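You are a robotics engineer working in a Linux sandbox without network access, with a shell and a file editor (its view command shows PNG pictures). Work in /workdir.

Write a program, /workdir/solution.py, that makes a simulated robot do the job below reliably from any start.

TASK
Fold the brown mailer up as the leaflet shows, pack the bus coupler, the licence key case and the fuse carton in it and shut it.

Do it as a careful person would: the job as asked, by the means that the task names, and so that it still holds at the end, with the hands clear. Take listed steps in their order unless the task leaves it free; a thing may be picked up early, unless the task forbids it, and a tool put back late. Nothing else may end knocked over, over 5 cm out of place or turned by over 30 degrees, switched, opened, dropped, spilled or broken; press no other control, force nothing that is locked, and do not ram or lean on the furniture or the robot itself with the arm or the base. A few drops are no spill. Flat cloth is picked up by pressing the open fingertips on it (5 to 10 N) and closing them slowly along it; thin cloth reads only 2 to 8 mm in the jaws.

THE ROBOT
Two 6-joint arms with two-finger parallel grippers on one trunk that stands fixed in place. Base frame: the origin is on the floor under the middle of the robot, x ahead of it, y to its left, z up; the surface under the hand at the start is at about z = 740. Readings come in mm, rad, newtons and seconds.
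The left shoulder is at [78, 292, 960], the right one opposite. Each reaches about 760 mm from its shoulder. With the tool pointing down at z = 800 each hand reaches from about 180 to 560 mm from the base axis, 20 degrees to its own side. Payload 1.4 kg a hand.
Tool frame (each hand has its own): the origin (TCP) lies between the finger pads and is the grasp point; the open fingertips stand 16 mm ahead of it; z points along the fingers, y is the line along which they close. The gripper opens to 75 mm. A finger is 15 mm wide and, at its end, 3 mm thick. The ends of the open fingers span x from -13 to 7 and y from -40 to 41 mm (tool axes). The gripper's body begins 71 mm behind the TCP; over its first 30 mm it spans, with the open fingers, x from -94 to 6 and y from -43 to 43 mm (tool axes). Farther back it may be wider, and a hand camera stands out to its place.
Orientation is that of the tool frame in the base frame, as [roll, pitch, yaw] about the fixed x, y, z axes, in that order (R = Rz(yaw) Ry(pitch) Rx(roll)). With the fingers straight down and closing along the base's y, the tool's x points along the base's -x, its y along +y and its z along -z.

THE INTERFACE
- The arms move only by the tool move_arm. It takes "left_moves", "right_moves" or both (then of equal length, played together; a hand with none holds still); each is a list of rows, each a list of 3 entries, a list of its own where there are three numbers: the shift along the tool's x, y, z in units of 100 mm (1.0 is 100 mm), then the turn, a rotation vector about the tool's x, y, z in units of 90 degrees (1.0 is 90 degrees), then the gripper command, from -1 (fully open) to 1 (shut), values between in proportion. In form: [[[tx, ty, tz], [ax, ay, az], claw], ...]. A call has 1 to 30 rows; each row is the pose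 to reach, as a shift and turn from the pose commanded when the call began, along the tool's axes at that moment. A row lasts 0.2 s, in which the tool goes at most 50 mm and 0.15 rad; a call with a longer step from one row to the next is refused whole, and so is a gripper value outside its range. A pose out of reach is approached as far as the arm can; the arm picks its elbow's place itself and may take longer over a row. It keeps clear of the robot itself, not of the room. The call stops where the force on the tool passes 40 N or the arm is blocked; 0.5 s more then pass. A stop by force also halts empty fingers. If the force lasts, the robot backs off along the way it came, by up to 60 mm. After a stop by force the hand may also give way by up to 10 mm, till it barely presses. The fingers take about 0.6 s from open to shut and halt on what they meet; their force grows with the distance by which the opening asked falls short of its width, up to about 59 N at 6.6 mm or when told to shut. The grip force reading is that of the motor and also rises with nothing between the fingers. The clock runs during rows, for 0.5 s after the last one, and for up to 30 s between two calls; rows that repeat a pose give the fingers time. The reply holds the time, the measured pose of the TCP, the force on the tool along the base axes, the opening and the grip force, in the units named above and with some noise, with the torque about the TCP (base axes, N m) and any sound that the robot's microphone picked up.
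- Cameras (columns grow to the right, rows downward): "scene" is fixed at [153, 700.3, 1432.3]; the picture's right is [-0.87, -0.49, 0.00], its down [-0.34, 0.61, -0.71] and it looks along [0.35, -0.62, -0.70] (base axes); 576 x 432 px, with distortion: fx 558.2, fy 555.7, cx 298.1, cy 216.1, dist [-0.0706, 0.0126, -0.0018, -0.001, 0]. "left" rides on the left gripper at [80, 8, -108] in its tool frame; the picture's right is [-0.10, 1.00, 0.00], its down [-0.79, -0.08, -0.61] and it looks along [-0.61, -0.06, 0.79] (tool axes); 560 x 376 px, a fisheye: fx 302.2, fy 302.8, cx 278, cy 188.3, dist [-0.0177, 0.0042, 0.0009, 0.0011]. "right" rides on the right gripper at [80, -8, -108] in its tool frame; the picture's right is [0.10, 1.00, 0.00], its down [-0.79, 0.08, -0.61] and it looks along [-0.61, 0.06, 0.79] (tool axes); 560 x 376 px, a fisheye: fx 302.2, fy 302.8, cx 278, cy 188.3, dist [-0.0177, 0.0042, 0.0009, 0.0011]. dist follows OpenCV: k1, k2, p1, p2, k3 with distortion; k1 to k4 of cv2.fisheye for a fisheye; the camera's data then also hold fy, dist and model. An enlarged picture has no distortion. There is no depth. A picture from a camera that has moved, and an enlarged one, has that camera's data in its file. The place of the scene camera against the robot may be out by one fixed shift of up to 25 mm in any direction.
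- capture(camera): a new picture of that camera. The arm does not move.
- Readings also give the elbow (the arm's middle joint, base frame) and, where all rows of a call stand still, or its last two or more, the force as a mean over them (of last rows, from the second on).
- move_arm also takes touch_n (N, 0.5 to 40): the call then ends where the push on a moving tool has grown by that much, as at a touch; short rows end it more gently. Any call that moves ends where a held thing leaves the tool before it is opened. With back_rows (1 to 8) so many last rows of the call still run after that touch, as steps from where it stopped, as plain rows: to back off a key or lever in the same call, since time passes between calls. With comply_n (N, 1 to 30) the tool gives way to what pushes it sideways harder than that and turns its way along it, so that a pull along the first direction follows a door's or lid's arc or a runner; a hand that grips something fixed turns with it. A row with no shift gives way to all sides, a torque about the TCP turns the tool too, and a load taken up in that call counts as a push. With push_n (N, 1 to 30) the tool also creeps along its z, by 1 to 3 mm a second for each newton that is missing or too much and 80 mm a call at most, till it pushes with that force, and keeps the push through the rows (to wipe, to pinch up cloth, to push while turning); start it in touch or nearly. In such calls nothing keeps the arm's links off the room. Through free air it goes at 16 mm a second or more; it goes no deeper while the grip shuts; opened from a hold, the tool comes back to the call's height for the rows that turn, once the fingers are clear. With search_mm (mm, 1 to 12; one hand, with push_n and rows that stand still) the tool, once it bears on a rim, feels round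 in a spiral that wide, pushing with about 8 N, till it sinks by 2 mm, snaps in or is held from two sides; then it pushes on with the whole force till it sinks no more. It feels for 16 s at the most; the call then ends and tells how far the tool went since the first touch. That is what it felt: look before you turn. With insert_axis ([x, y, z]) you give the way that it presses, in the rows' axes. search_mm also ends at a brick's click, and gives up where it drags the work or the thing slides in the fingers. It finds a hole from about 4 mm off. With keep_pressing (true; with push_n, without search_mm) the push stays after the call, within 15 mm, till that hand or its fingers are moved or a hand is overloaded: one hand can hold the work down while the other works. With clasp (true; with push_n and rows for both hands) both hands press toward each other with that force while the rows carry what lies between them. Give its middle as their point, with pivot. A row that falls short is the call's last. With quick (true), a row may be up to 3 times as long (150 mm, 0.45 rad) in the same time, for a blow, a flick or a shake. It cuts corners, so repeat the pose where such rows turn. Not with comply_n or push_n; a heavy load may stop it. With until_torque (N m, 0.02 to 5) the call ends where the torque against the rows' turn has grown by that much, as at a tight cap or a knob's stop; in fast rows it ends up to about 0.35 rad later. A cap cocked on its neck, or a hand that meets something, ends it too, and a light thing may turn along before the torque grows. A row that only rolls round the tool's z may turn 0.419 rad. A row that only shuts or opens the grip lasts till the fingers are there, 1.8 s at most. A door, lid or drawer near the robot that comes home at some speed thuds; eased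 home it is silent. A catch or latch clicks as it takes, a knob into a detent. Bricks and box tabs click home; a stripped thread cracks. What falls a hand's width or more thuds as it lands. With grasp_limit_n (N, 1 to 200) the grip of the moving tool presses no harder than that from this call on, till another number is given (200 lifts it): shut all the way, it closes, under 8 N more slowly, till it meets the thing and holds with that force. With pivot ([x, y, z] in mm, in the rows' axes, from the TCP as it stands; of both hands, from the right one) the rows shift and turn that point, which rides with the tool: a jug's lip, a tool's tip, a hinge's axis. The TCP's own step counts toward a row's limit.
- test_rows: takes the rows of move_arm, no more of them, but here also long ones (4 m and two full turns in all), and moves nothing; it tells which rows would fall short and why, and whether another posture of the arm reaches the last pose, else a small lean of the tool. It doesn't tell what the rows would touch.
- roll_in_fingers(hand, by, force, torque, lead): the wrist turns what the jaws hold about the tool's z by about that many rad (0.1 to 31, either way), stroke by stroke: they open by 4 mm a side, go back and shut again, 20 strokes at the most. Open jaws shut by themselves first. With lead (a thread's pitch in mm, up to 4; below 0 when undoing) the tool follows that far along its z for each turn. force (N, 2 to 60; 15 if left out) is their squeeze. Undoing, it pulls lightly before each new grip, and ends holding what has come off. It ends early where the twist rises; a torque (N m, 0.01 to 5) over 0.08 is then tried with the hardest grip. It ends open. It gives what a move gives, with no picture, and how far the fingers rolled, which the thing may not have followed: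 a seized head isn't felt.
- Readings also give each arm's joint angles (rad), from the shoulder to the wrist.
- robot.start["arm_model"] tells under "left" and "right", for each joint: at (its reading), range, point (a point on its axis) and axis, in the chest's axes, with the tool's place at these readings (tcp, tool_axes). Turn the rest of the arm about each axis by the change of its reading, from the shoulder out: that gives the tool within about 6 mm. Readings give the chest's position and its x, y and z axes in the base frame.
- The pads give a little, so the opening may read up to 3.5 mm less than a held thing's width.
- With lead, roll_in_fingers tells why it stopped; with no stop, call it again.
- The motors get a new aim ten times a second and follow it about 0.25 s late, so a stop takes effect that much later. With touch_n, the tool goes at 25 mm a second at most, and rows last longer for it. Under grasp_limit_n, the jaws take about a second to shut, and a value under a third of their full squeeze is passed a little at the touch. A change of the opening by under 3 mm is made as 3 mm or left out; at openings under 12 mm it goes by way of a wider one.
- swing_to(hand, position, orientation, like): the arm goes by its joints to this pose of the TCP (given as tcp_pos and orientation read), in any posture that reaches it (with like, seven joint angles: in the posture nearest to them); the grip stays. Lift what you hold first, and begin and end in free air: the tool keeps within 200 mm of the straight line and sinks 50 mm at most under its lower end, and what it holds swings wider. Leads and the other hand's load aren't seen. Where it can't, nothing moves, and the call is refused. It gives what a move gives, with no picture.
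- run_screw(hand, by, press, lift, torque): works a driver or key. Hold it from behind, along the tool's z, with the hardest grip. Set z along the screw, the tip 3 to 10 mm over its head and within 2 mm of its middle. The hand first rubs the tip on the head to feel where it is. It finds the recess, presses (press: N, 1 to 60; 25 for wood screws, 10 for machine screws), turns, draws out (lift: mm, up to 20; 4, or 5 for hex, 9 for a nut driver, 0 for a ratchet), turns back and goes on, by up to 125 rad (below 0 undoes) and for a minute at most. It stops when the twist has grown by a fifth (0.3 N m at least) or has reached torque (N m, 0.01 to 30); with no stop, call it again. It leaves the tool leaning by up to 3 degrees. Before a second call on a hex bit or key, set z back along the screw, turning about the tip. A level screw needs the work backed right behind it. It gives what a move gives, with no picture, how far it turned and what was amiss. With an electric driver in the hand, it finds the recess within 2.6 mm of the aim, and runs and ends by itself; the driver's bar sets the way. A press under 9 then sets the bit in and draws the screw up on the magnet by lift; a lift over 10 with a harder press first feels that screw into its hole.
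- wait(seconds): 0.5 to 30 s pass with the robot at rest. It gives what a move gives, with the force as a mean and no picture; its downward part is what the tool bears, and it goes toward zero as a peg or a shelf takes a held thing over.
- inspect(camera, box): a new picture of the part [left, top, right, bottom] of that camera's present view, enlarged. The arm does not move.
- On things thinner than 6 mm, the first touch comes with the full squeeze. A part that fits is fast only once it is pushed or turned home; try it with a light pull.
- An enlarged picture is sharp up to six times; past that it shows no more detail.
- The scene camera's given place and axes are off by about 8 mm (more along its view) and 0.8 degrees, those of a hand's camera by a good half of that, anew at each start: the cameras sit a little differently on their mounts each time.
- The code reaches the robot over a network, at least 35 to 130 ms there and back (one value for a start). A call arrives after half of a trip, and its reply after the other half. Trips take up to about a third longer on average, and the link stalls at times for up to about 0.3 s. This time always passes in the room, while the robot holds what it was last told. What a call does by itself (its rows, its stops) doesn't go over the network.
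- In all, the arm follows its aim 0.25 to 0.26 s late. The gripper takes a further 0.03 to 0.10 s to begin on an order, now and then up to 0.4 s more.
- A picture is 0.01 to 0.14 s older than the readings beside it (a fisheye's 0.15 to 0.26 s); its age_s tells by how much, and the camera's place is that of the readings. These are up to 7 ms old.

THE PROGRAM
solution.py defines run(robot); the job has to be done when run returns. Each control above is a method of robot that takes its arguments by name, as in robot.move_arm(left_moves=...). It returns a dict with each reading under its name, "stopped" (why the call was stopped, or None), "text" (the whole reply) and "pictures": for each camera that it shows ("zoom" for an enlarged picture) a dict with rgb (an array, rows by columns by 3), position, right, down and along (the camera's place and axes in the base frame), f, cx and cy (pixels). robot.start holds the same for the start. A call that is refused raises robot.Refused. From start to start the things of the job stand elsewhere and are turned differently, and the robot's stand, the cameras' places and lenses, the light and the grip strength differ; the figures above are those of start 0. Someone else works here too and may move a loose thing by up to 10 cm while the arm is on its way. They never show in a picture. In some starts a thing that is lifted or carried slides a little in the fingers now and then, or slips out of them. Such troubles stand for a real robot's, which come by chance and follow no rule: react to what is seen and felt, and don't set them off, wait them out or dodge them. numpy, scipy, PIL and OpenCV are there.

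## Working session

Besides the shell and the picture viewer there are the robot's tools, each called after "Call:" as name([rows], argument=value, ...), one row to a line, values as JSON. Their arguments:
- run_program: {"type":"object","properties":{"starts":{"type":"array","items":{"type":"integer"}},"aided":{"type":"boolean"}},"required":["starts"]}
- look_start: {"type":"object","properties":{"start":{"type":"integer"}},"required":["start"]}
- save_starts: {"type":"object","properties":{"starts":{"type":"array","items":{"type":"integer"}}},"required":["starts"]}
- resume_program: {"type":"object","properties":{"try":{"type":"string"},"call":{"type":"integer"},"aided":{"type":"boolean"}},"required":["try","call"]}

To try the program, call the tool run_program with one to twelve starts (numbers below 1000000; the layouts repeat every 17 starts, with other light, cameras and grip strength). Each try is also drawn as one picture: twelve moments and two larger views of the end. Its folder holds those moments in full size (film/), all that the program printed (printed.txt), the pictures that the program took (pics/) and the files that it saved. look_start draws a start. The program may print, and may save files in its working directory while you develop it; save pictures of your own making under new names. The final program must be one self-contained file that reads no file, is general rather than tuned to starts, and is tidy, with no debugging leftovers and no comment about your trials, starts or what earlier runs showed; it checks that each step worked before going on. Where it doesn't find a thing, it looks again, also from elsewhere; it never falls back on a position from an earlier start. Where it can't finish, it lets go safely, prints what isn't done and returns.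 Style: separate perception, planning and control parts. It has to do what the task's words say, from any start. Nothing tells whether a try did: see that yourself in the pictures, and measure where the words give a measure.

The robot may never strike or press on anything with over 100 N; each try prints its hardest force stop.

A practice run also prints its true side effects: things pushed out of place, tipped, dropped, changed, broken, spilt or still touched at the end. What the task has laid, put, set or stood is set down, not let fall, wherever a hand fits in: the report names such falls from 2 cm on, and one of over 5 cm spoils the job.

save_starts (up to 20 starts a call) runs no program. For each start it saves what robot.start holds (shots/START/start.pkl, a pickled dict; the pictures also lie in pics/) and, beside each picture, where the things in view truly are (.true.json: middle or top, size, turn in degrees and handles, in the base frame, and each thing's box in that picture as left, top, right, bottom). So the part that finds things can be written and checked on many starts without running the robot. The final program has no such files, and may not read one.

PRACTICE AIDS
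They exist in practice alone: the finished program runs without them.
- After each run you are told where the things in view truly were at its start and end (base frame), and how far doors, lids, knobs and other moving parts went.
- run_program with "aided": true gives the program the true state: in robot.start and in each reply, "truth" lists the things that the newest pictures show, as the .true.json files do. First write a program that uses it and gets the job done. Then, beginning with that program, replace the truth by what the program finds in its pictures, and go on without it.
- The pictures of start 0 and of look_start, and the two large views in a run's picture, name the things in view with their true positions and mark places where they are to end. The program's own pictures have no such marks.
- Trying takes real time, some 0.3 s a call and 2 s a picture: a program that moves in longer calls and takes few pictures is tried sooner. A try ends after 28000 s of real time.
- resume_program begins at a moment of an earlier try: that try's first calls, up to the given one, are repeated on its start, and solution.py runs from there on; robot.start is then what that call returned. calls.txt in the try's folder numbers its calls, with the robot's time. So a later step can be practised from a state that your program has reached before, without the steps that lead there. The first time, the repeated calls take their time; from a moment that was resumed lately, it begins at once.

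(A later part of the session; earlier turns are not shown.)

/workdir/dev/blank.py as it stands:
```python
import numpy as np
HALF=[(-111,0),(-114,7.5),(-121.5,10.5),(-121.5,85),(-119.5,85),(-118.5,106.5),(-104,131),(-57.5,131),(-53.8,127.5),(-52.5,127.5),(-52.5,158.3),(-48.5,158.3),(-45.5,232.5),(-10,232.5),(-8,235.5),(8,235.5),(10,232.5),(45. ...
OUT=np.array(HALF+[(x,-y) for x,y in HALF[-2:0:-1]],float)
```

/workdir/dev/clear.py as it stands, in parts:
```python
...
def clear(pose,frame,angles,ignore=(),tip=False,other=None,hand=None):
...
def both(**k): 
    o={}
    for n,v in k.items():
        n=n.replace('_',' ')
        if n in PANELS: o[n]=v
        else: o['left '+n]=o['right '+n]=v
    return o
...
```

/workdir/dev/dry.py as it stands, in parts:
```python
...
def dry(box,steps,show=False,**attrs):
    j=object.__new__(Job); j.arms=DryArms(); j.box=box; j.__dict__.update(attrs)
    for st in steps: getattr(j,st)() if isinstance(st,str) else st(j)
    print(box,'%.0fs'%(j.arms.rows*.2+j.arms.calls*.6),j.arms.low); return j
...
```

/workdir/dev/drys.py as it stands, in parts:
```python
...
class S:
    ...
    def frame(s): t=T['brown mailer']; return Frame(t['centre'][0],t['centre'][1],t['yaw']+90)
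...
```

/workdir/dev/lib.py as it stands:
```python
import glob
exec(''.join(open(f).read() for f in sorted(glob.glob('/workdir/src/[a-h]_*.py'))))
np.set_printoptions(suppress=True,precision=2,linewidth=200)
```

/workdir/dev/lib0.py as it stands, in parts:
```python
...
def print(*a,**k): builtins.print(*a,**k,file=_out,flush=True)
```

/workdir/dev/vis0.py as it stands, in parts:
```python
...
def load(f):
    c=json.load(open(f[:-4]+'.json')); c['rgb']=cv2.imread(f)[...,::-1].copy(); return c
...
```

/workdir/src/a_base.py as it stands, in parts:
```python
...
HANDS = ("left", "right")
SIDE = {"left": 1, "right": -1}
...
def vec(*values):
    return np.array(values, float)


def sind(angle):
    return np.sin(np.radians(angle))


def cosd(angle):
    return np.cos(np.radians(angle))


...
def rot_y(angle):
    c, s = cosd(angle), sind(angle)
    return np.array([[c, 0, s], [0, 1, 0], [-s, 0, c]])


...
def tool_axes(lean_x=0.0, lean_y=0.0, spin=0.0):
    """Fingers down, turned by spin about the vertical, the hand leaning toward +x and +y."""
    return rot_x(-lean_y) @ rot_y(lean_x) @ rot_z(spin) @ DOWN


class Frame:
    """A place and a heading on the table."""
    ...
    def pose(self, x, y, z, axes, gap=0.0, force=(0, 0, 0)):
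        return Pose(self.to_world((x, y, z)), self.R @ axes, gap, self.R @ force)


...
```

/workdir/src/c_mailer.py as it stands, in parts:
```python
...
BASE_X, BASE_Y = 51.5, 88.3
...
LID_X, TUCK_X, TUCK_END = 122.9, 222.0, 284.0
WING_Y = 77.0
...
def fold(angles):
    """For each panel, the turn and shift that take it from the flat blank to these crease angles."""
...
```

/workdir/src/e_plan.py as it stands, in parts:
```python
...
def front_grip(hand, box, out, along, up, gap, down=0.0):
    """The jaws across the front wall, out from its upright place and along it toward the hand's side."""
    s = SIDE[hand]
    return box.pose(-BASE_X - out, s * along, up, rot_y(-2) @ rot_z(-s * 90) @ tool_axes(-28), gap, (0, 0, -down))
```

View /workdir/runs/069_start4/film.png

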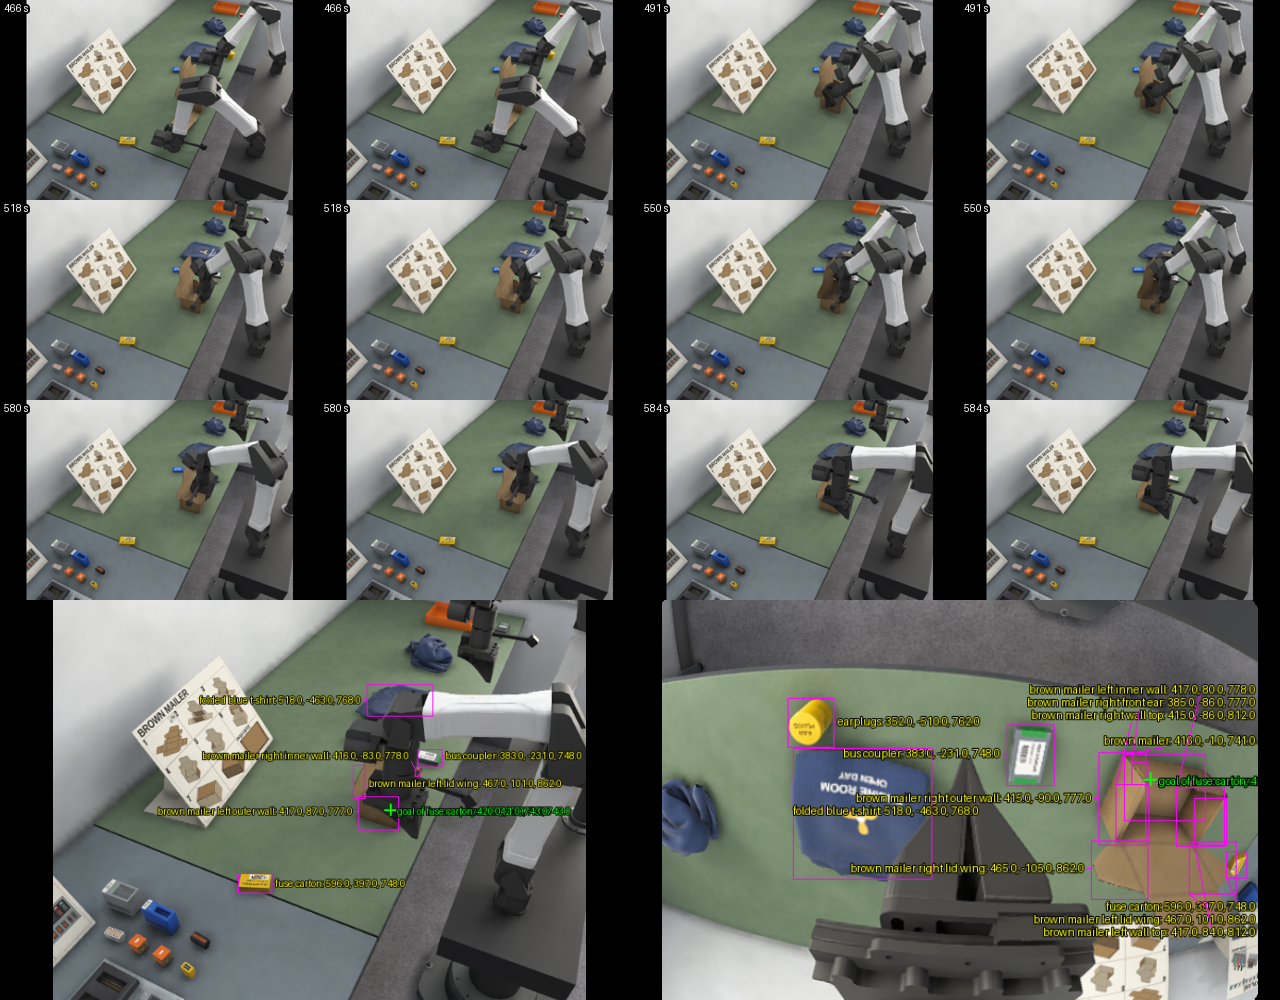

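```bash
cd /workdir; cat runs/069_start4/out.txt | cut -c1-200 | tail -30; ls shots/4 shots/4/pics; cat shots/4/pics/*scene*.true.json | head -c 5000
```

```text
207 l [-49  81 119] d[ 0 -1  0] F[-0.1 -0.   0.1] g30/30 | B=84 F=87 lbe=89 lfe=89 liw=87 low=90 rbe=89 rfe=102 | [7 0 2] -0
True
== checkpoint left call 212 t=509 (406.1, -5.4, -1.6 deg) (410.0, -5.0, -1.0 deg) lfe=89 liw=87 low=90 rbe=89 rfe=102
217 r [  87 -149   65] d[-1 -2 -1] F[0.  0.8 0.5] | B=84 F=87 lbe=89 lfe=89 liw=87 low=90 rbe=89 rfe=102 | [4 1 2] 1
218 r [ 84 -63  29] d[-4 -1 -7] F[1.6 0.8 0.7] | B=84 F=87 lbe=89 lfe=89 liw=87 low=90 rbe=89 rfe=102 | [4 1 2] 1
219 r [ 86 -63  34] d[-3 -1 -2] F[0.6 0.6 0.5] | B=91 F=88 lbe=90 lfe=90 liw=87 low=90 rbe=89 rfe=102 | [4 0 2] -0
220 r [  87 -146   61] d[-2  1 -5] F[ 0.8 -0.7  1. ] | B=91 F=88 lbe=90 lfe=90 liw=87 low=90 rbe=89 | [4 0 2] -0
221 r [ -25 -277   78] d[ 0 -4 -2] F[ 2.7  2.3 -1.5] | B=91 F=88 lbe=90 lfe=90 liw=87 low=90 rbe=89 rfe=102 | [4 1 2] 1
222 l [-57  49  53] d[-1  1 -3] F[-0.5  0.3  1.9] g0/2 | B=91 F=87 lbe=90 lfe=90 liw=87 low=90 rfe=102 | [ 3  4 13] 2 tilt 7
223 r [ -21 -256   19] d[ 4 -3  9] F[ 3.3  4.6 -2.9] | B=91 F=87 lbe=90 lfe=90 liw=87 low=90 rfe=102 | [ 2  5 13] 2 tilt 7
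224 r [ -25 -209   19] d[ 0 -1  9] F[ 3.6  4.7 -3.2] | B=91 F=87 lbe=90 lfe=90 liw=87 low=90 | [ 2  5 13] 2 tilt 7
225 l [-56  45  44] d[ 0  4 -2] F[ -0.5  -0.6 -14.4] g0/2 | B=91 F=88 lbe=90 lfe=90 liw=87 low=90 rfe=102 riw=4 row=8 rwt=5 | [6 5 2] 2
226 r [-25 -93 112] d[ 0  0 -2] F[1.1 1.8 0.8] | B=91 F=88 lbe=90 lfe=90 liw=87 low=90 rbe=89 rfe=102 riw=5 row=84 rwt=6 | [6 5 2] 2
227 r [-17 -77  30] d[-2  0  0] F[ 0.4  0.6 -2.6] g29/29 | B=91 F=88 lbe=90 lfe=90 liw=87 low=90 rbe=90 rfe=94 riw=57 row=90 rwt=99 | [4 1 1] 1
228 r [ 13 -78  22] d[-15  -1  -8] F[ 3.7 -0.3 -1.6] g29/29 | B=91 F=87 lbe=90 lfe=90 liw=87 low=90 rbe=90 rfe=92 riw=63 row=90 rwt=98 | [6 2 1] 2
229 r [ 20 -84  26] d[-8  1 -6] F[0. 0. 0.] g13/14 | B=91 F=87 lbe=90 lfe=90 liw=87 low=90 rbe=90 rfe=90 riw=108 row=90 rwt=70 | [8 2 2] 3 stopped in row 4 (right hand): the held thing left the tool; 
230 r [ 24 -86  28] d[-4 -1 -4] F[-0.3 -0.3  1.1] g13/14 l [-55  44  43] d[ 1  6 -3] F[ -0.7  -0.7 -14.2] g0/2 | B=91 F=87 lbe=90 lfe=90 liw=87 low=90 rbe=90 rfe=90 riw=108 row=90 rwt=70 | [7 3 2] 2
231 r [ 24 -86  28] d[-4 -1 -2] F[ 0.9 -0.  -0.4] g0/9 | B=91 F=87 lbe=90 lfe=90 liw=87 low=90 rbe=90 rfe=90 riw=111 row=90 rwt=69 | [7 3 2] 2
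232 r [ 22 -86  16] d[-6 -1  4] F[  6.8   1.8 -23.1] g0/10 | B=91 F=87 lbe=90 lfe=90 liw=87 low=90 rbe=90 rfe=90 riw=95 row=90 rwt=85 | [8 3 1] 2 heard: click
233 r [ 22 -85  15] d[-6  0  3] F[  6.2   1.6 -22.2] g13/13 | B=91 F=87 lbe=90 lfe=90 liw=88 low=90 rbe=90 rfe=89 riw=86 row=90 rwt=94 | [8 3 1] 2
234 r [ 27 -87  25] d[-1 -2 -3] F[-1.2 -0.2  1.9] g13/13 | B=91 F=87 lbe=90 lfe=90 liw=88 low=90 rbe=90 rfe=89 riw=86 row=90 rwt=93 | [8 3 2] 2
235 r [ 28 -87  26] d[ 0 -2 -2] F[-1.  -0.3  1.6] g30/30 | B=91 F=87 lbe=90 lfe=90 liw=88 low=90 rbe=90 rfe=89 riw=86 row=90 rwt=93 | [8 3 2] 2
236 r [-45 -79 120] d[3 3 1] F[-0.4 -0.   0.8] g30/30 | B=91 F=87 lbe=90 lfe=90 liw=88 low=90 rfe=89 riw=86 row=90 rwt=93 | [8 3 2] 2
True
237 r [-140 -331  236] d[0 0 1] F[ 0.1  0.  -1.2] | B=91 F=87 lbe=90 lfe=90 liw=88 low=90 rfe=89 riw=86 row=90 rwt=93 | [8 3 2] 2
238 l [-54  41  46] d[ 2 -2  3] F[ 0.2 -0.1 -1.2] g0/2 | B=91 F=87 lbe=90 lfe=90 liw=88 low=90 rfe=89 riw=86 row=90 rwt=93 | [7 3 2] 2
239 l [-66  48  39] d[-3  4 -4] F[0.1 0.1 1.4] g45/45 | B=91 F=87 lbe=90 lfe=90 liw=88 low=90 rfe=89 riw=86 row=90 rwt=93 | [7 3 1] 2
240 l [-73 144 159] d[-1  0 -1] F[-0.1 -0.7  0.5] g45/45 | B=91 F=87 lbe=90 lfe=90 liw=88 low=90 rfe=89 riw=86 rwt=93 | [7 3 1] 2
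241 l [-159  329  236] d[-1  0  1] F[ 0.3 -0.6 -0.5] | lfe=90 liw=88 low=90 rbe=90 rfe=89 riw=86 row=90 rwt=93 | [7 3 1] 2
== checkpoint sides call 241 t=584 (412.1, -1.4, -0.6 deg) (416.0, -1.0, 0.0 deg) lfe=90 liw=88 low=90 rbe=90 rfe=89 riw=86 row=90 rwt=93
shots/4:
pics
start.pkl

shots/4/pics:
000_left.json
000_left.png
000_left.true.json
000_right.json
000_right.png
000_right.true.json
000_scene.json
000_scene.png
000_scene.true.json
{"time_s": 0.0, "things": [{"name": "brown mailer", "centre": [416.0, 20.0, 741.0], "size": [176.0, 103.0, 3.0], "yaw": -101.0, "tilt": 0, "foot_top_z": [740.0, 743.0], "box": [324, 197, 397, 253]}, {"name": "bus coupler", "centre": [386.0, -275.0, 748.0], "size": [78.0, 46.0, 16.0], "yaw": 7.0, "tilt": 0, "foot_top_z": [740.0, 756.0], "box": [403, 156, 423, 171]}, {"name": "brown mailer inside", "top": [420.0, 19.0, 743.0], "size": [132.0, 76.0], "yaw": -101.0}, {"name": "licence key case", "centre": [608.0, -228.0, 748.0], "size": [72.0, 44.0, 16.0], "yaw": -155.0, "tilt": 0, "foot_top_z": [740.0, 756.0], "box": [316, 145, 342, 157]}, {"name": "fuse carton", "centre": [596.0, 397.0, 748.0], "size": [70.0, 40.0, 16.0], "yaw": 22.0, "tilt": 0, "foot_top_z": [740.0, 756.0], "box": [200, 295, 236, 316]}, {"name": "brown mailer right front ear", "centre": [311.0, -70.0, 741.0], "handles": [[312.0, -87.0, 741.0]], "moves": "turns", "axis": [-0.98, 0.19, 0.0], "pivot": [314.0, -47.0, 741.0], "now": -0.0, "shut_open": [90.0, 0.0], "box": [397, 204, 424, 224]}, {"name": "brown mailer right wall top", "centre": [385.0, -140.0, 741.0], "moves": "turns", "axis": [-0.98, 0.19, 0.0], "pivot": [386.0, -137.0, 741.0], "now": -0.0, "shut_open": [90.0, 0.0], "box": [377, 183, 410, 197]}, {"name": "brown mailer right inner wall", "centre": [378.0, -177.0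, 741.0], "handles": [[372.0, -204.0, 741.0]], "moves": "turns", "axis": [-0.98, 0.19, 0.0], "pivot": [384.0, -143.0, 741.0], "now": -0.0, "shut_open": [90.0, 0.0], "box": [379, 175, 421, 196]}, {"name": "brown mailer right outer wall", "centre": [392.0, -102.0, 741.0], "moves": "turns", "axis": [-0.98, 0.19, 0.0], "pivot": [399.0, -67.0, 741.0], "now": -0.0, "shut_open": [90.0, 0.0], "box": [362, 184, 410, 213]}, {"name": "brown mailer left front ear", "centre": [353.0, 142.0, 741.0], "handles": [[359.0, 157.0, 741.0]], "moves": "turns", "axis": [0.98, -0.19, 0.0], "pivot": [346.0, 120.0, 741.0], "now": -0.0, "shut_open": [90.0, 0.0], "box": [352, 253, 386, 274]}, {"name": "brown mailer front wall", "centre": [331.0, 36.0, 741.0], "moves": "turns", "axis": [0.19, 0.98, 0.0], "pivot": [365.0, 30.0, 741.0], "now": 0.0, "shut_open": [90.0, 0.0], "box": [361, 213, 421, 266]}, {"name": "brown mailer right back ear", "centre": [479.0, -102.0, 741.0], "handles": [[473.0, -118.0, 741.0]], "moves": "turns", "axis": [-0.98, 0.19, 0.0], "pivot": [486.0, -80.0, 741.0], "now": 0.0, "shut_open": [90.0, 0.0], "box": [339, 182, 368, 197]}, {"name": "brown mailer left outer wall", "centre": [440.0, 141.0, 741.0], "moves": "turns", "axis": [0.98, -0.19, 0.0], "pivot": [433.0, 106.0, 741.0], "now": -0.0, "shut_open": [90.0, 0.0], "box": [306, 235, 360, 272]}, {"name": "brown mailer left wall top", "centre": [447.0, 180.0, 741.0], "moves": "turns", "axis": [0.98, -0.19, 0.0], "pivot": [446.0, 176.0, 741.0], "now": -0.0, "shut_open": [90.0, 0.0], "box": [306, 252, 342, 272]}, {"name": "brown mailer back wall", "centre": [502.0, 3.0, 741.0], "moves": "turns", "axis": [-0.19, -0.98, 0.0], "pivot": [467.0, 10.0, 741.0], "now": -0.0, "shut_open": [90.0, 0.0], "box": [301, 188, 361, 234]}, {"name":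 "brown mailer left inner wall", "centre": [454.0, 217.0, 741.0], "handles": [[460.0, 244.0, 741.0]], "moves": "turns", "axis": [0.98, -0.19, 0.0], "pivot": [448.0, 183.0, 741.0], "now": -0.0, "shut_open": [90.0, 0.0], "box": [289, 254, 341, 290]}]}
```

```bash
cd /workdir; cat > dev/lay.py <<'E'
import json,glob
def layout(s):
    T={}
    for f in glob.glob('/workdir/shots/%d/pics/*.true.json'%s):
        for t in json.load(open(f))['things']:
            if 'now' not in t: T[t['name']]=t
    return T
if __name__=='__main__':
  for s in range(17):
    T=layout(s); o=[]
    for n,t in T.items():
        if 'inside' in n: continue
        c=t.get('centre') or t.get('top')
        o.append('%s(%d,%d,%d)'%(n.split()[-1][:7],c[0],c[1],t.get('yaw',0)+(90 if n=='brown mailer' else 0))+('' if n.split()[-1] in('mailer','coupler','case','carton') else str([int(v) for v in t.get('size',[])]).replace(' ','')))
    print(s,' '.join(sorted(o,key=lambda x:['mai','cou','cas','car'].index(x[:3]) if x[:3] in['mai','cou','cas','car'] else 9)))
E
python3 dev/lay.py; cat dev/maps.py | head -50; ls tmp | head -80
```

```text
0 mailer(322,86,33) coupler(506,-125,82) case(243,-199,92) carton(509,365,171)
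1 mailer(427,135,178) coupler(369,-219,3) case(609,-133,-153) carton(476,418,94)
2 mailer(455,53,19) coupler(284,-161,84) case(553,-258,91) carton(521,296,-171)
3 mailer(353,79,-24) coupler(523,-154,22) case(311,-207,-157) carton(613,320,-33)
4 mailer(416,20,-11) coupler(386,-275,7) case(608,-228,-155) carton(596,397,22)
5 mailer(418,129,-65) coupler(353,-191,147) case(563,-192,76) carton(636,337,-41)
6 mailer(346,41,24) coupler(350,-237,-165) case(571,-109,35) carton(446,302,32)
7 mailer(434,-3,30) coupler(349,-296,136) case(646,-298,-129) carton(598,267,-44)
8 mailer(350,-95,22) coupler(263,-373,20) case(538,-314,62) carton(331,236,119)
9 mailer(403,153,28) coupler(359,-181,-37) case(547,-155,-163) carton(697,395,154)
10 mailer(407,117,-6) coupler(555,-187,165) case(351,-192,-108) carton(566,302,-129) earplug(302,-460,-90)[44,44,45] t-shirt(498,-408,-91)[215,244,21]
11 mailer(321,-25,29) coupler(292,-301,17) case(429,-309,-86) carton(584,208,-153)
12 mailer(506,98,152) coupler(301,-159,-120) case(451,-189,101) carton(546,451,115)
13 mailer(463,64,214) coupler(301,-253,-111) case(500,-251,60) carton(461,307,95)
14 mailer(437,-77,35) coupler(336,-365,114) case(458,-339,-165) carton(471,195,-151) t-shirt(495,-562,-89)[215,244,21]
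15 mailer(450,-11,12) coupler(613,-157,20) case(655,-274,-55) carton(491,379,33)
16 mailer(294,-49,-22) coupler(287,-300,95) case(456,-303,50) carton(599,262,-145)
import json,glob,numpy as np,cv2,sys
from blank import OUT
from scipy.spatial.transform import Rotation as Rot
s=0.4
xs=np.arange(1000,0,-1/s); ys=np.arange(650,-650,-1/s)
Y,X=np.meshgrid(ys,xs)
P=np.stack([X,Y,0*X+740],-1)
def proj(c,P):
    d=P-np.array(c['position']); z=d@np.array(c['along']); x=(d@np.array(c['right']))/z; y=(d@np.array(c['down']))/z
    r2=x*x+y*y; k=c['dist']
    if c['model']=='fisheye':
        r=np.sqrt(r2); t=np.arctan(r); f=t*(1+k[0]*t**2+k[1]*t**4)/np.maximum(r,1e-9)
    else: f=1+k[0]*r2+k[1]*r2*r2
    u=c['cx']+c['f']*x*f; v=c['cy']+c['fy']*y*f
    u[z<=0]=-1
    return u,v
ims=[]
for n in range(17):
    f='/workdir/shots/%d/pics/000_scene.'%n
    c=json.load(open(f+'json')); im=cv2.imread(f+'png'); u,v=proj(c,P)
    o=cv2.remap(im,u.astype('f'),v.astype('f'),cv2.INTER_LINEAR)
    T={}
    for g in glob.glob('/workdir/shots/%d/pics/*.true.json'%n):
        for t in json.load(open(g))['things']: T[t['name']]=t
    px=lambda p:np.column_stack([(650-p[:,1])*s,(1000-p[:,0])*s]).astype(int)
    for k,t in T.items():
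        if 'size' in t and 'centre' in t:
            a=np.radians(t['yaw']); R=np.array([[np.cos(a),-np.sin(a)],[np.sin(a),np.cos(a)]])
            if k=='brown mailer':
                p=OUT@(R@np.array([[0,-1],[1,0]])).T+t['centre'][:2]; print(n,t['size'],end=' ')
            else: p=(np.array([[1,1],[1,-1],[-1,-1],[-1,1]])*np.array(t['size'][:2])/2)@R.T+t['centre'][:2]
            cv2.polylines(o,[px(p)],True,(255,255,255),1)
    print([k for k in T if not k.startswith('brown')])
    for x in (200,400,600,800):
        for y in range(-600,601,200): cv2.circle(o,tuple(map(int,px(np.array([[x,y]]))[0])),2,(0,0,255),-1)
    cv2.putText(o,str(n),(5,20),0,0.7,(0,255,255),2)
    ims.append(o)
ims.append(0*o)
cv2.imwrite('/workdir/tmp/maps1.png',np.vstack([np.hstack(ims[i:i+3]) for i in (0,3,6)]))
cv2.imwrite('/workdir/tmp/maps2.png',np.vstack([np.hstack(ims[i:i+3]) for i in (9,12,15)]))
a.png
b.png
fit_004.png
fit_006.png
fit_008.png
fit_009.png
fit_011.png
fit_013.png
fit_016.png
fit_018.png
fit_020.png
fit_021.png
fit_023.png
fit_025.png
fit_026.png
fit_027.png
fit_028.png
fit_030.png
fit_031.png
fit_032.png
fit_033.png
fit_035.png
fit_037.png
fit_038.png
fit_040.png
fit_045.png
fit_046.png
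fit_048.png
fit_050.png
fit_051.png
fit_052.png
fit_053.png
fit_055.png
fit_056.png
fit_057.png
fit_058.png
fit_059.png
fit_060.png
fit_062.png
fit_063.png
fit_064.png
fit_065.png
fit_067.png
fit_069.png
fit_070.png
fit_071.png
fit_072.png
fit_074.png
fit_075.png
fit_076.png
fit_077.png
fit_079.png
fit_080.png
fit_081.png
fit_082.png
m.png
m0.png
m1.png
m2.png
maps1.png
maps2.png
ortho.png
sag.npy
```

View /workdir/tmp/maps1.png

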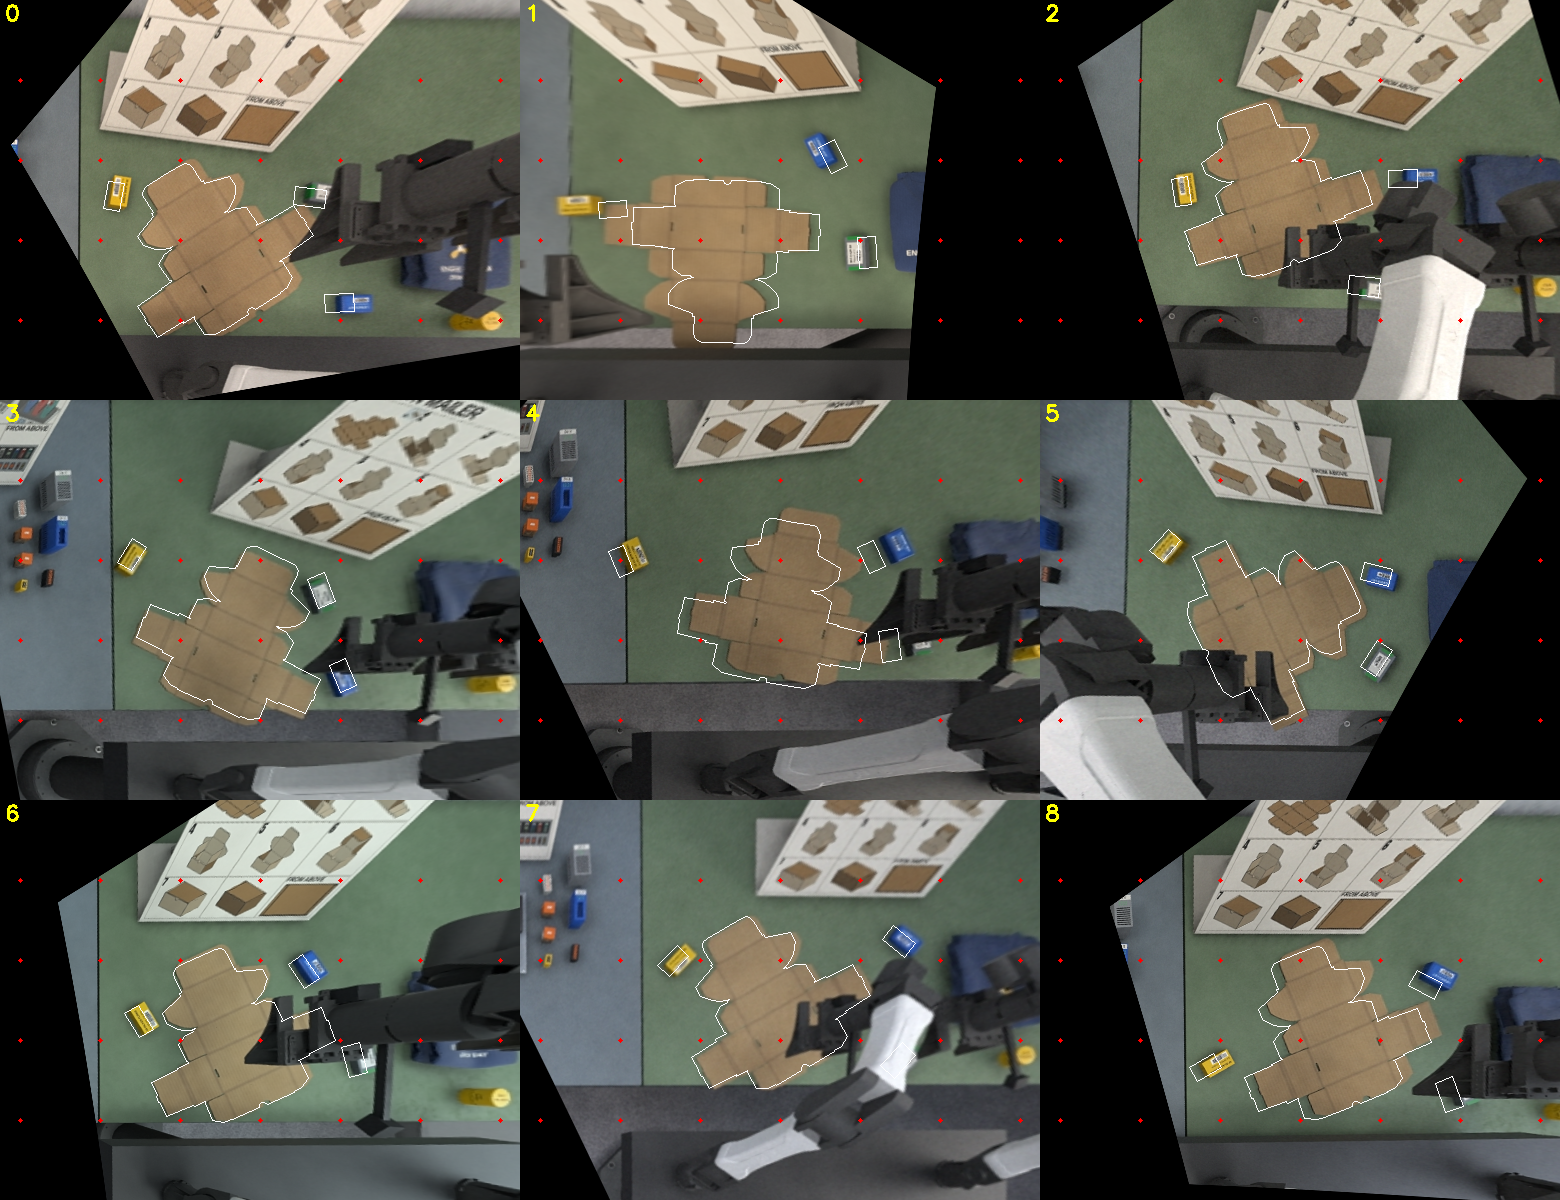

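View /workdir/tmp/maps2.png

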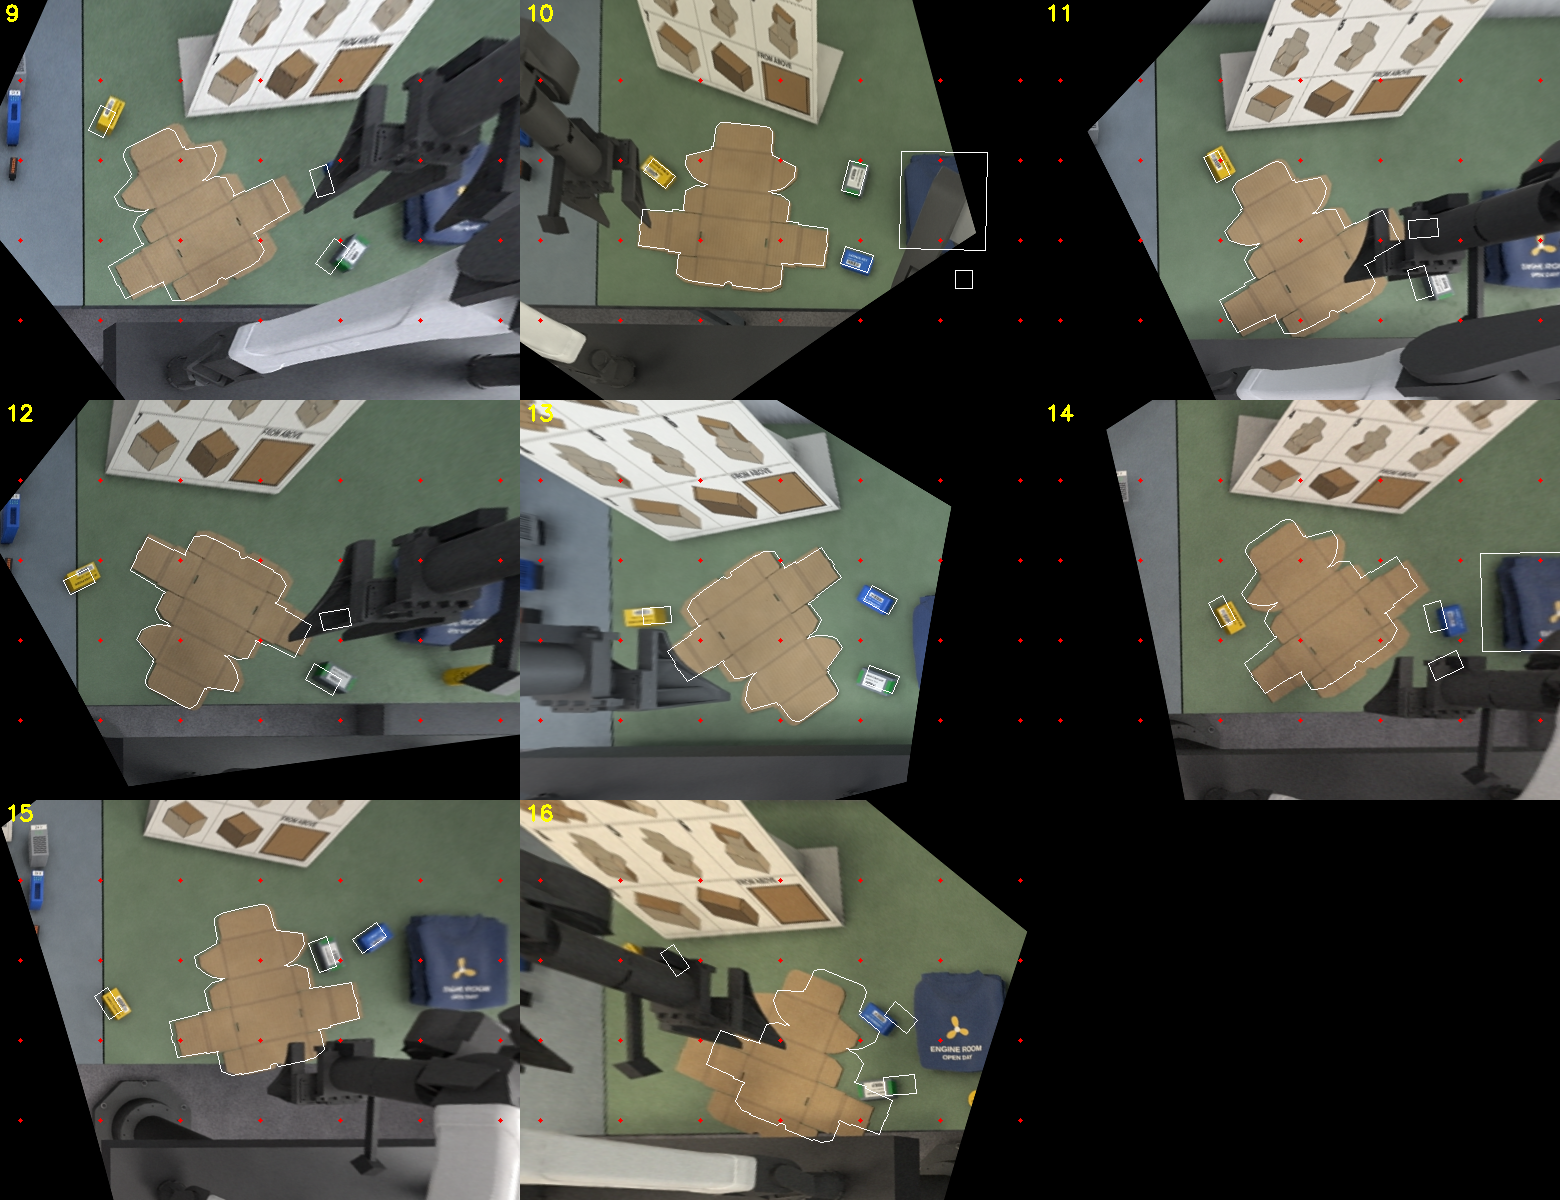

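```bash
cd /workdir
cat > dev/t2.py <<'E'
exec(open('/workdir/dev/dry.py').read())
box=Frame(410,0,0)
tray=both(front=88,back=90,front_ear=90,back_ear=90,outer=90,top=90,inner=90)
def item_grip(frame, lean, up, gap): return frame.pose(0,0,up,tool_axes(-lean),gap)
for h in HANDS[:1]:
  s=SIDE[h]
  for turn in (-s*90,s*90):
    for lean in (14,28,40):
      for up in (10,115):
        f=Frame(box.x-5,box.y,turn); p=item_grip(f,lean,up,54)
        print(h,turn,lean,up,clear(p,box,tray,ignore=('base',),hand=h))
print('wing')
def wing(hand,box,W,lean,tilt=0,r=42):
    s=SIDE[hand]; c,n=cosd(W),sind(W)
    x=BASE_X-r*n+4*c; y=WING_Y+r*c+4*n
    gap=50 if W<=100 else BASE_X+4-x
    return box.pose(x+gap/2,s*y,128,tool_axes(tilt,s*lean,s*90),gap)
hold=front_grip('right',box,2,40,46,0)
for lean in (45,55,65):
  for W in (0,45,90,120,152):
    print(lean,W,clear(wing('left',box,W,lean),box,{**tray,'left wing':W},hand='left',other=hold))
E
python3 dev/t2.py
```

```text
left -90 14 10   -0 finger66-front table 20 | reach 0.86 camx 405
left -90 14 115    5 finger72-tuck table 125 | reach 0.53 camx 405
left -90 28 10   -1 finger66-front table 18 | reach 1.14 camx 405
left -90 28 115    5 finger78-tuck table 123 | reach 0.81 camx 405
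left -90 40 10   -1 finger66-front table 15 | reach 0.96 camx 405
left -90 40 115    5 finger84-tuck table 120 | reach 0.96 camx 405
left 90 14 10   -0 finger66-front table 20 | reach -0.24 camx 405
left 90 14 115    5 finger78-tuck table 125 | reach -0.24 camx 405
left 90 28 10   -1 finger66-front table 18 | reach -0.36 camx 405
left 90 28 115    5 finger84-tuck table 123 | reach -0.44 camx 405
left 90 40 10   -1 finger66-front table 15 | reach -0.48 camx 405
left 90 40 115    5 finger84-tuck table 120 | reach -0.58 camx 405
wing
45 0   -1 finger15-left wing table 112 | hands 137 tip-body | reach 0.42 camx 490
45 45    3 finger12-left wing table 112 | hands 114 tip-finger72 | reach 0.38 camx 460
45 90    7 finger12-left wing table 112 | hands 82 tip-finger72 | reach 0.27 camx 444
45 120    3 finger21-lid table 112 | hands 68 tip-finger72 | reach 0.20 camx 444
45 152    3 finger15-lid table 112 | hands 65 tip-body | reach 0.15 camx 452
55 0   -1 finger12-left wing table 92 | hands 137 tip-body | reach 0.46 camx 490
55 45    4 finger12-left wing table 92 | hands 114 tip-finger72 | reach 0.42 camx 460
55 90    9 finger12-left wing table 92 | hands 83 tip-finger72 | reach 0.29 camx 444
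55 120    3 finger18-lid table 92 | hands 68 tip-finger72 | reach 0.20 camx 444
55 152    3 finger30-lid table 92 | hands 65 tip-body | reach 0.13 camx 452
65 0   -1 finger12-left wing table 73 | hands 138 tip-body | reach 0.40 camx 490
65 45    6 finger12-left wing table 73 | hands 115 tip-finger72 | reach 0.40 camx 460
65 90   11 finger12-left wing table 73 | hands 83 tip-finger72 | reach 0.27 camx 444
65 120    3 finger12-left wing table 73 | hands 69 tip-finger72 | reach 0.15 camx 444
65 152    3 finger30-lid table 73 | hands 65 tip-body | reach 0.07 camx 452
```

```bash
cd /workdir; cat > dev/t2.py <<'E'
exec(open('/workdir/dev/dry.py').read())
box=Frame(410,0,0)
tray=both(front=88,back=90,front_ear=90,back_ear=90,outer=90,top=90,inner=90)
def wing(hand,box,W,lean,spin,tilt=0,r=42):
    s=SIDE[hand]; c,n=cosd(W),sind(W)
    x=BASE_X-r*n+4*c; y=WING_Y+r*c+4*n
    gap=50 if W<=100 else BASE_X+4-x
    return box.pose(x+gap/2,s*y,128,tool_axes(tilt,s*lean,s*spin),gap)
hold=front_grip('right',box,2,40,46,0)
for lean in (55,65,75):
  for W in (0,90,152):
    print(lean,W,clear(wing('left',box,W,lean,-90),box,{**tray,'left wing':W},hand='left',other=hold,ignore=('lid','wing')))
def tuck_grip(hand,box,L,T,lean,spin,d=32,y=55):
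    s=SIDE[hand]; R,t=fold({'back':90,'lid':L,'tuck':T})['tuck']
    return box.pose(*(R@vec(TUCK_X+d,s*y,1.5)+t),rot_y(-L-T)@tool_axes(0,s*lean,s*spin),0)
for spin in (-90,90):
 for lean in (50,65,80):
  for L,T in ((0,0),(0,60),(0,115),(25,115),(50,115)):
    print(spin,lean,L,T,clear(tuck_grip('left',box,L,T,lean,spin),box,{**tray,**both(wing=90),'lid':L,'tuck':T},hand='left',other=hold,ignore=('tuck',)))
E
python3 dev/t2.py
```

```text
55 0   52 finger24-tuck table 108 | hands 136 tip-body | reach 0.59 camx 490
55 90   17 finger30-tuck table 108 | hands 82 tip-finger72 | reach 0.62 camx 444
55 152    3 finger54-tuck table 108 | hands 58 finger24-body | reach 0.65 camx 452
65 0   56 finger12-tuck table 83 | hands 138 tip-body | reach 0.41 camx 490
65 90   23 finger24-tuck table 83 | hands 83 tip-finger72 | reach 0.44 camx 444
65 152    3 finger54-tuck table 83 | hands 62 finger15-body | reach 0.48 camx 452
75 0   60 finger12-tuck table 59 | hands 138 tip-body | reach 0.23 camx 490
75 90   29 finger21-tuck table 59 | hands 84 tip-finger72 | reach 0.26 camx 444
75 152    3 finger42-tuck table 59 | hands 65 tip-body | reach 0.31 camx 452
-90 50 0 0   34 finger12-lid table 197 | hands 90 tip-body | reach 0.68 camx 462
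-90 50 0 60   32 finger12-left wing table 165 | hands 61 finger12-body | reach 0.47 camx 418
-90 50 0 115   -0 finger24-left wing table 42 | hands 45 finger66-finger66 | reach -0.84 camx 416
-90 50 25 115   -1 body-left front ear table -29 | hands 49 tip-finger72 | reach -1.14 camx 387
-90 50 50 115   -1 body-left front ear table -84 | hands 63 tip-finger60 | reach -1.23 camx 373
-90 65 0 0   30 finger12-lid table 159 | hands 90 tip-body | reach 0.46 camx 462
-90 65 0 60   30 finger15-left wing table 146 | hands 64 tip-body | reach 0.49 camx 451
-90 65 0 115   -1 finger30-left wing table 54 | hands 60 tip-body | reach -0.71 camx 451
-90 65 25 115   -1 finger54-left inner table -8 | hands 51 tip-finger72 | reach -1.05 camx 412
-90 65 50 115   -1 finger72-base table -58 | hands 62 tip-finger66 | reach -1.20 camx 383
-90 80 0 0   27 finger12-lid table 124 | hands 89 tip-body | reach 0.22 camx 462
-90 80 0 60   26 finger21-left wing table 129 | hands 65 tip-body | reach 0.36 camx 483
-90 80 0 115   -1 finger21-left wing table 71 | hands 61 tip-body | reach -0.46 camx 484
-90 80 25 115   -1 finger21-left wing table 22 | hands 52 tip-finger72 | reach -0.80 camx 436
-90 80 50 115   -1 finger36-left top table -21 | hands 60 tip-finger66 | reach -0.97 camx 392
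90 50 0 0   26 finger12-lid table 178 | hands 90 tip-body | reach 0.20 camx 462
90 50 0 60   25 finger15-left wing table 143 | hands 63 tip-body | reach 0.33 camx 312
90 50 0 115   -1 finger24-left wing table 67 | hands 59 tip-body | reach -0.67 camx 305
90 50 25 115   -1 finger24-left wing table -6 | hands 49 tip-finger72 | reach -1.12 camx 308
90 50 50 115   -1 finger24-left wing table -64 | hands 63 tip-finger60 | reach -1.39 camx 341
90 65 0 0   20 finger18-lid table 149 | hands 90 tip-body | reach 0.14 camx 462
90 65 0 60   19 finger21-left wing table 127 | hands 64 tip-body | reach 0.33 camx 326
90 65 0 115   -0 finger27-left wing table 74 | hands 60 tip-body | reach -0.45 camx 319
90 65 25 115   -0 finger27-left wing table 8 | hands 51 tip-finger72 | reach -0.92 camx 319
90 65 50 115   -0 finger27-left wing table -47 | hands 62 tip-finger66 | reach -1.27 camx 345
90 80 0 0   13 finger24-lid table 124 | hands 89 tip-body | reach -0.20 camx 462
90 80 0 60   12 finger24-lid table 112 | hands 65 tip-body | reach 0.24 camx 347
90 80 0 115   -0 finger24-left wing table 86 | hands 61 tip-body | reach -0.16 camx 342
90 80 25 115   -0 finger24-left wing table 29 | hands 52 tip-finger72 | reach -0.56 camx 335
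90 80 50 115   -0 finger24-left wing table -19 | hands 60 tip-finger66 | reach -0.91 camx 351
```

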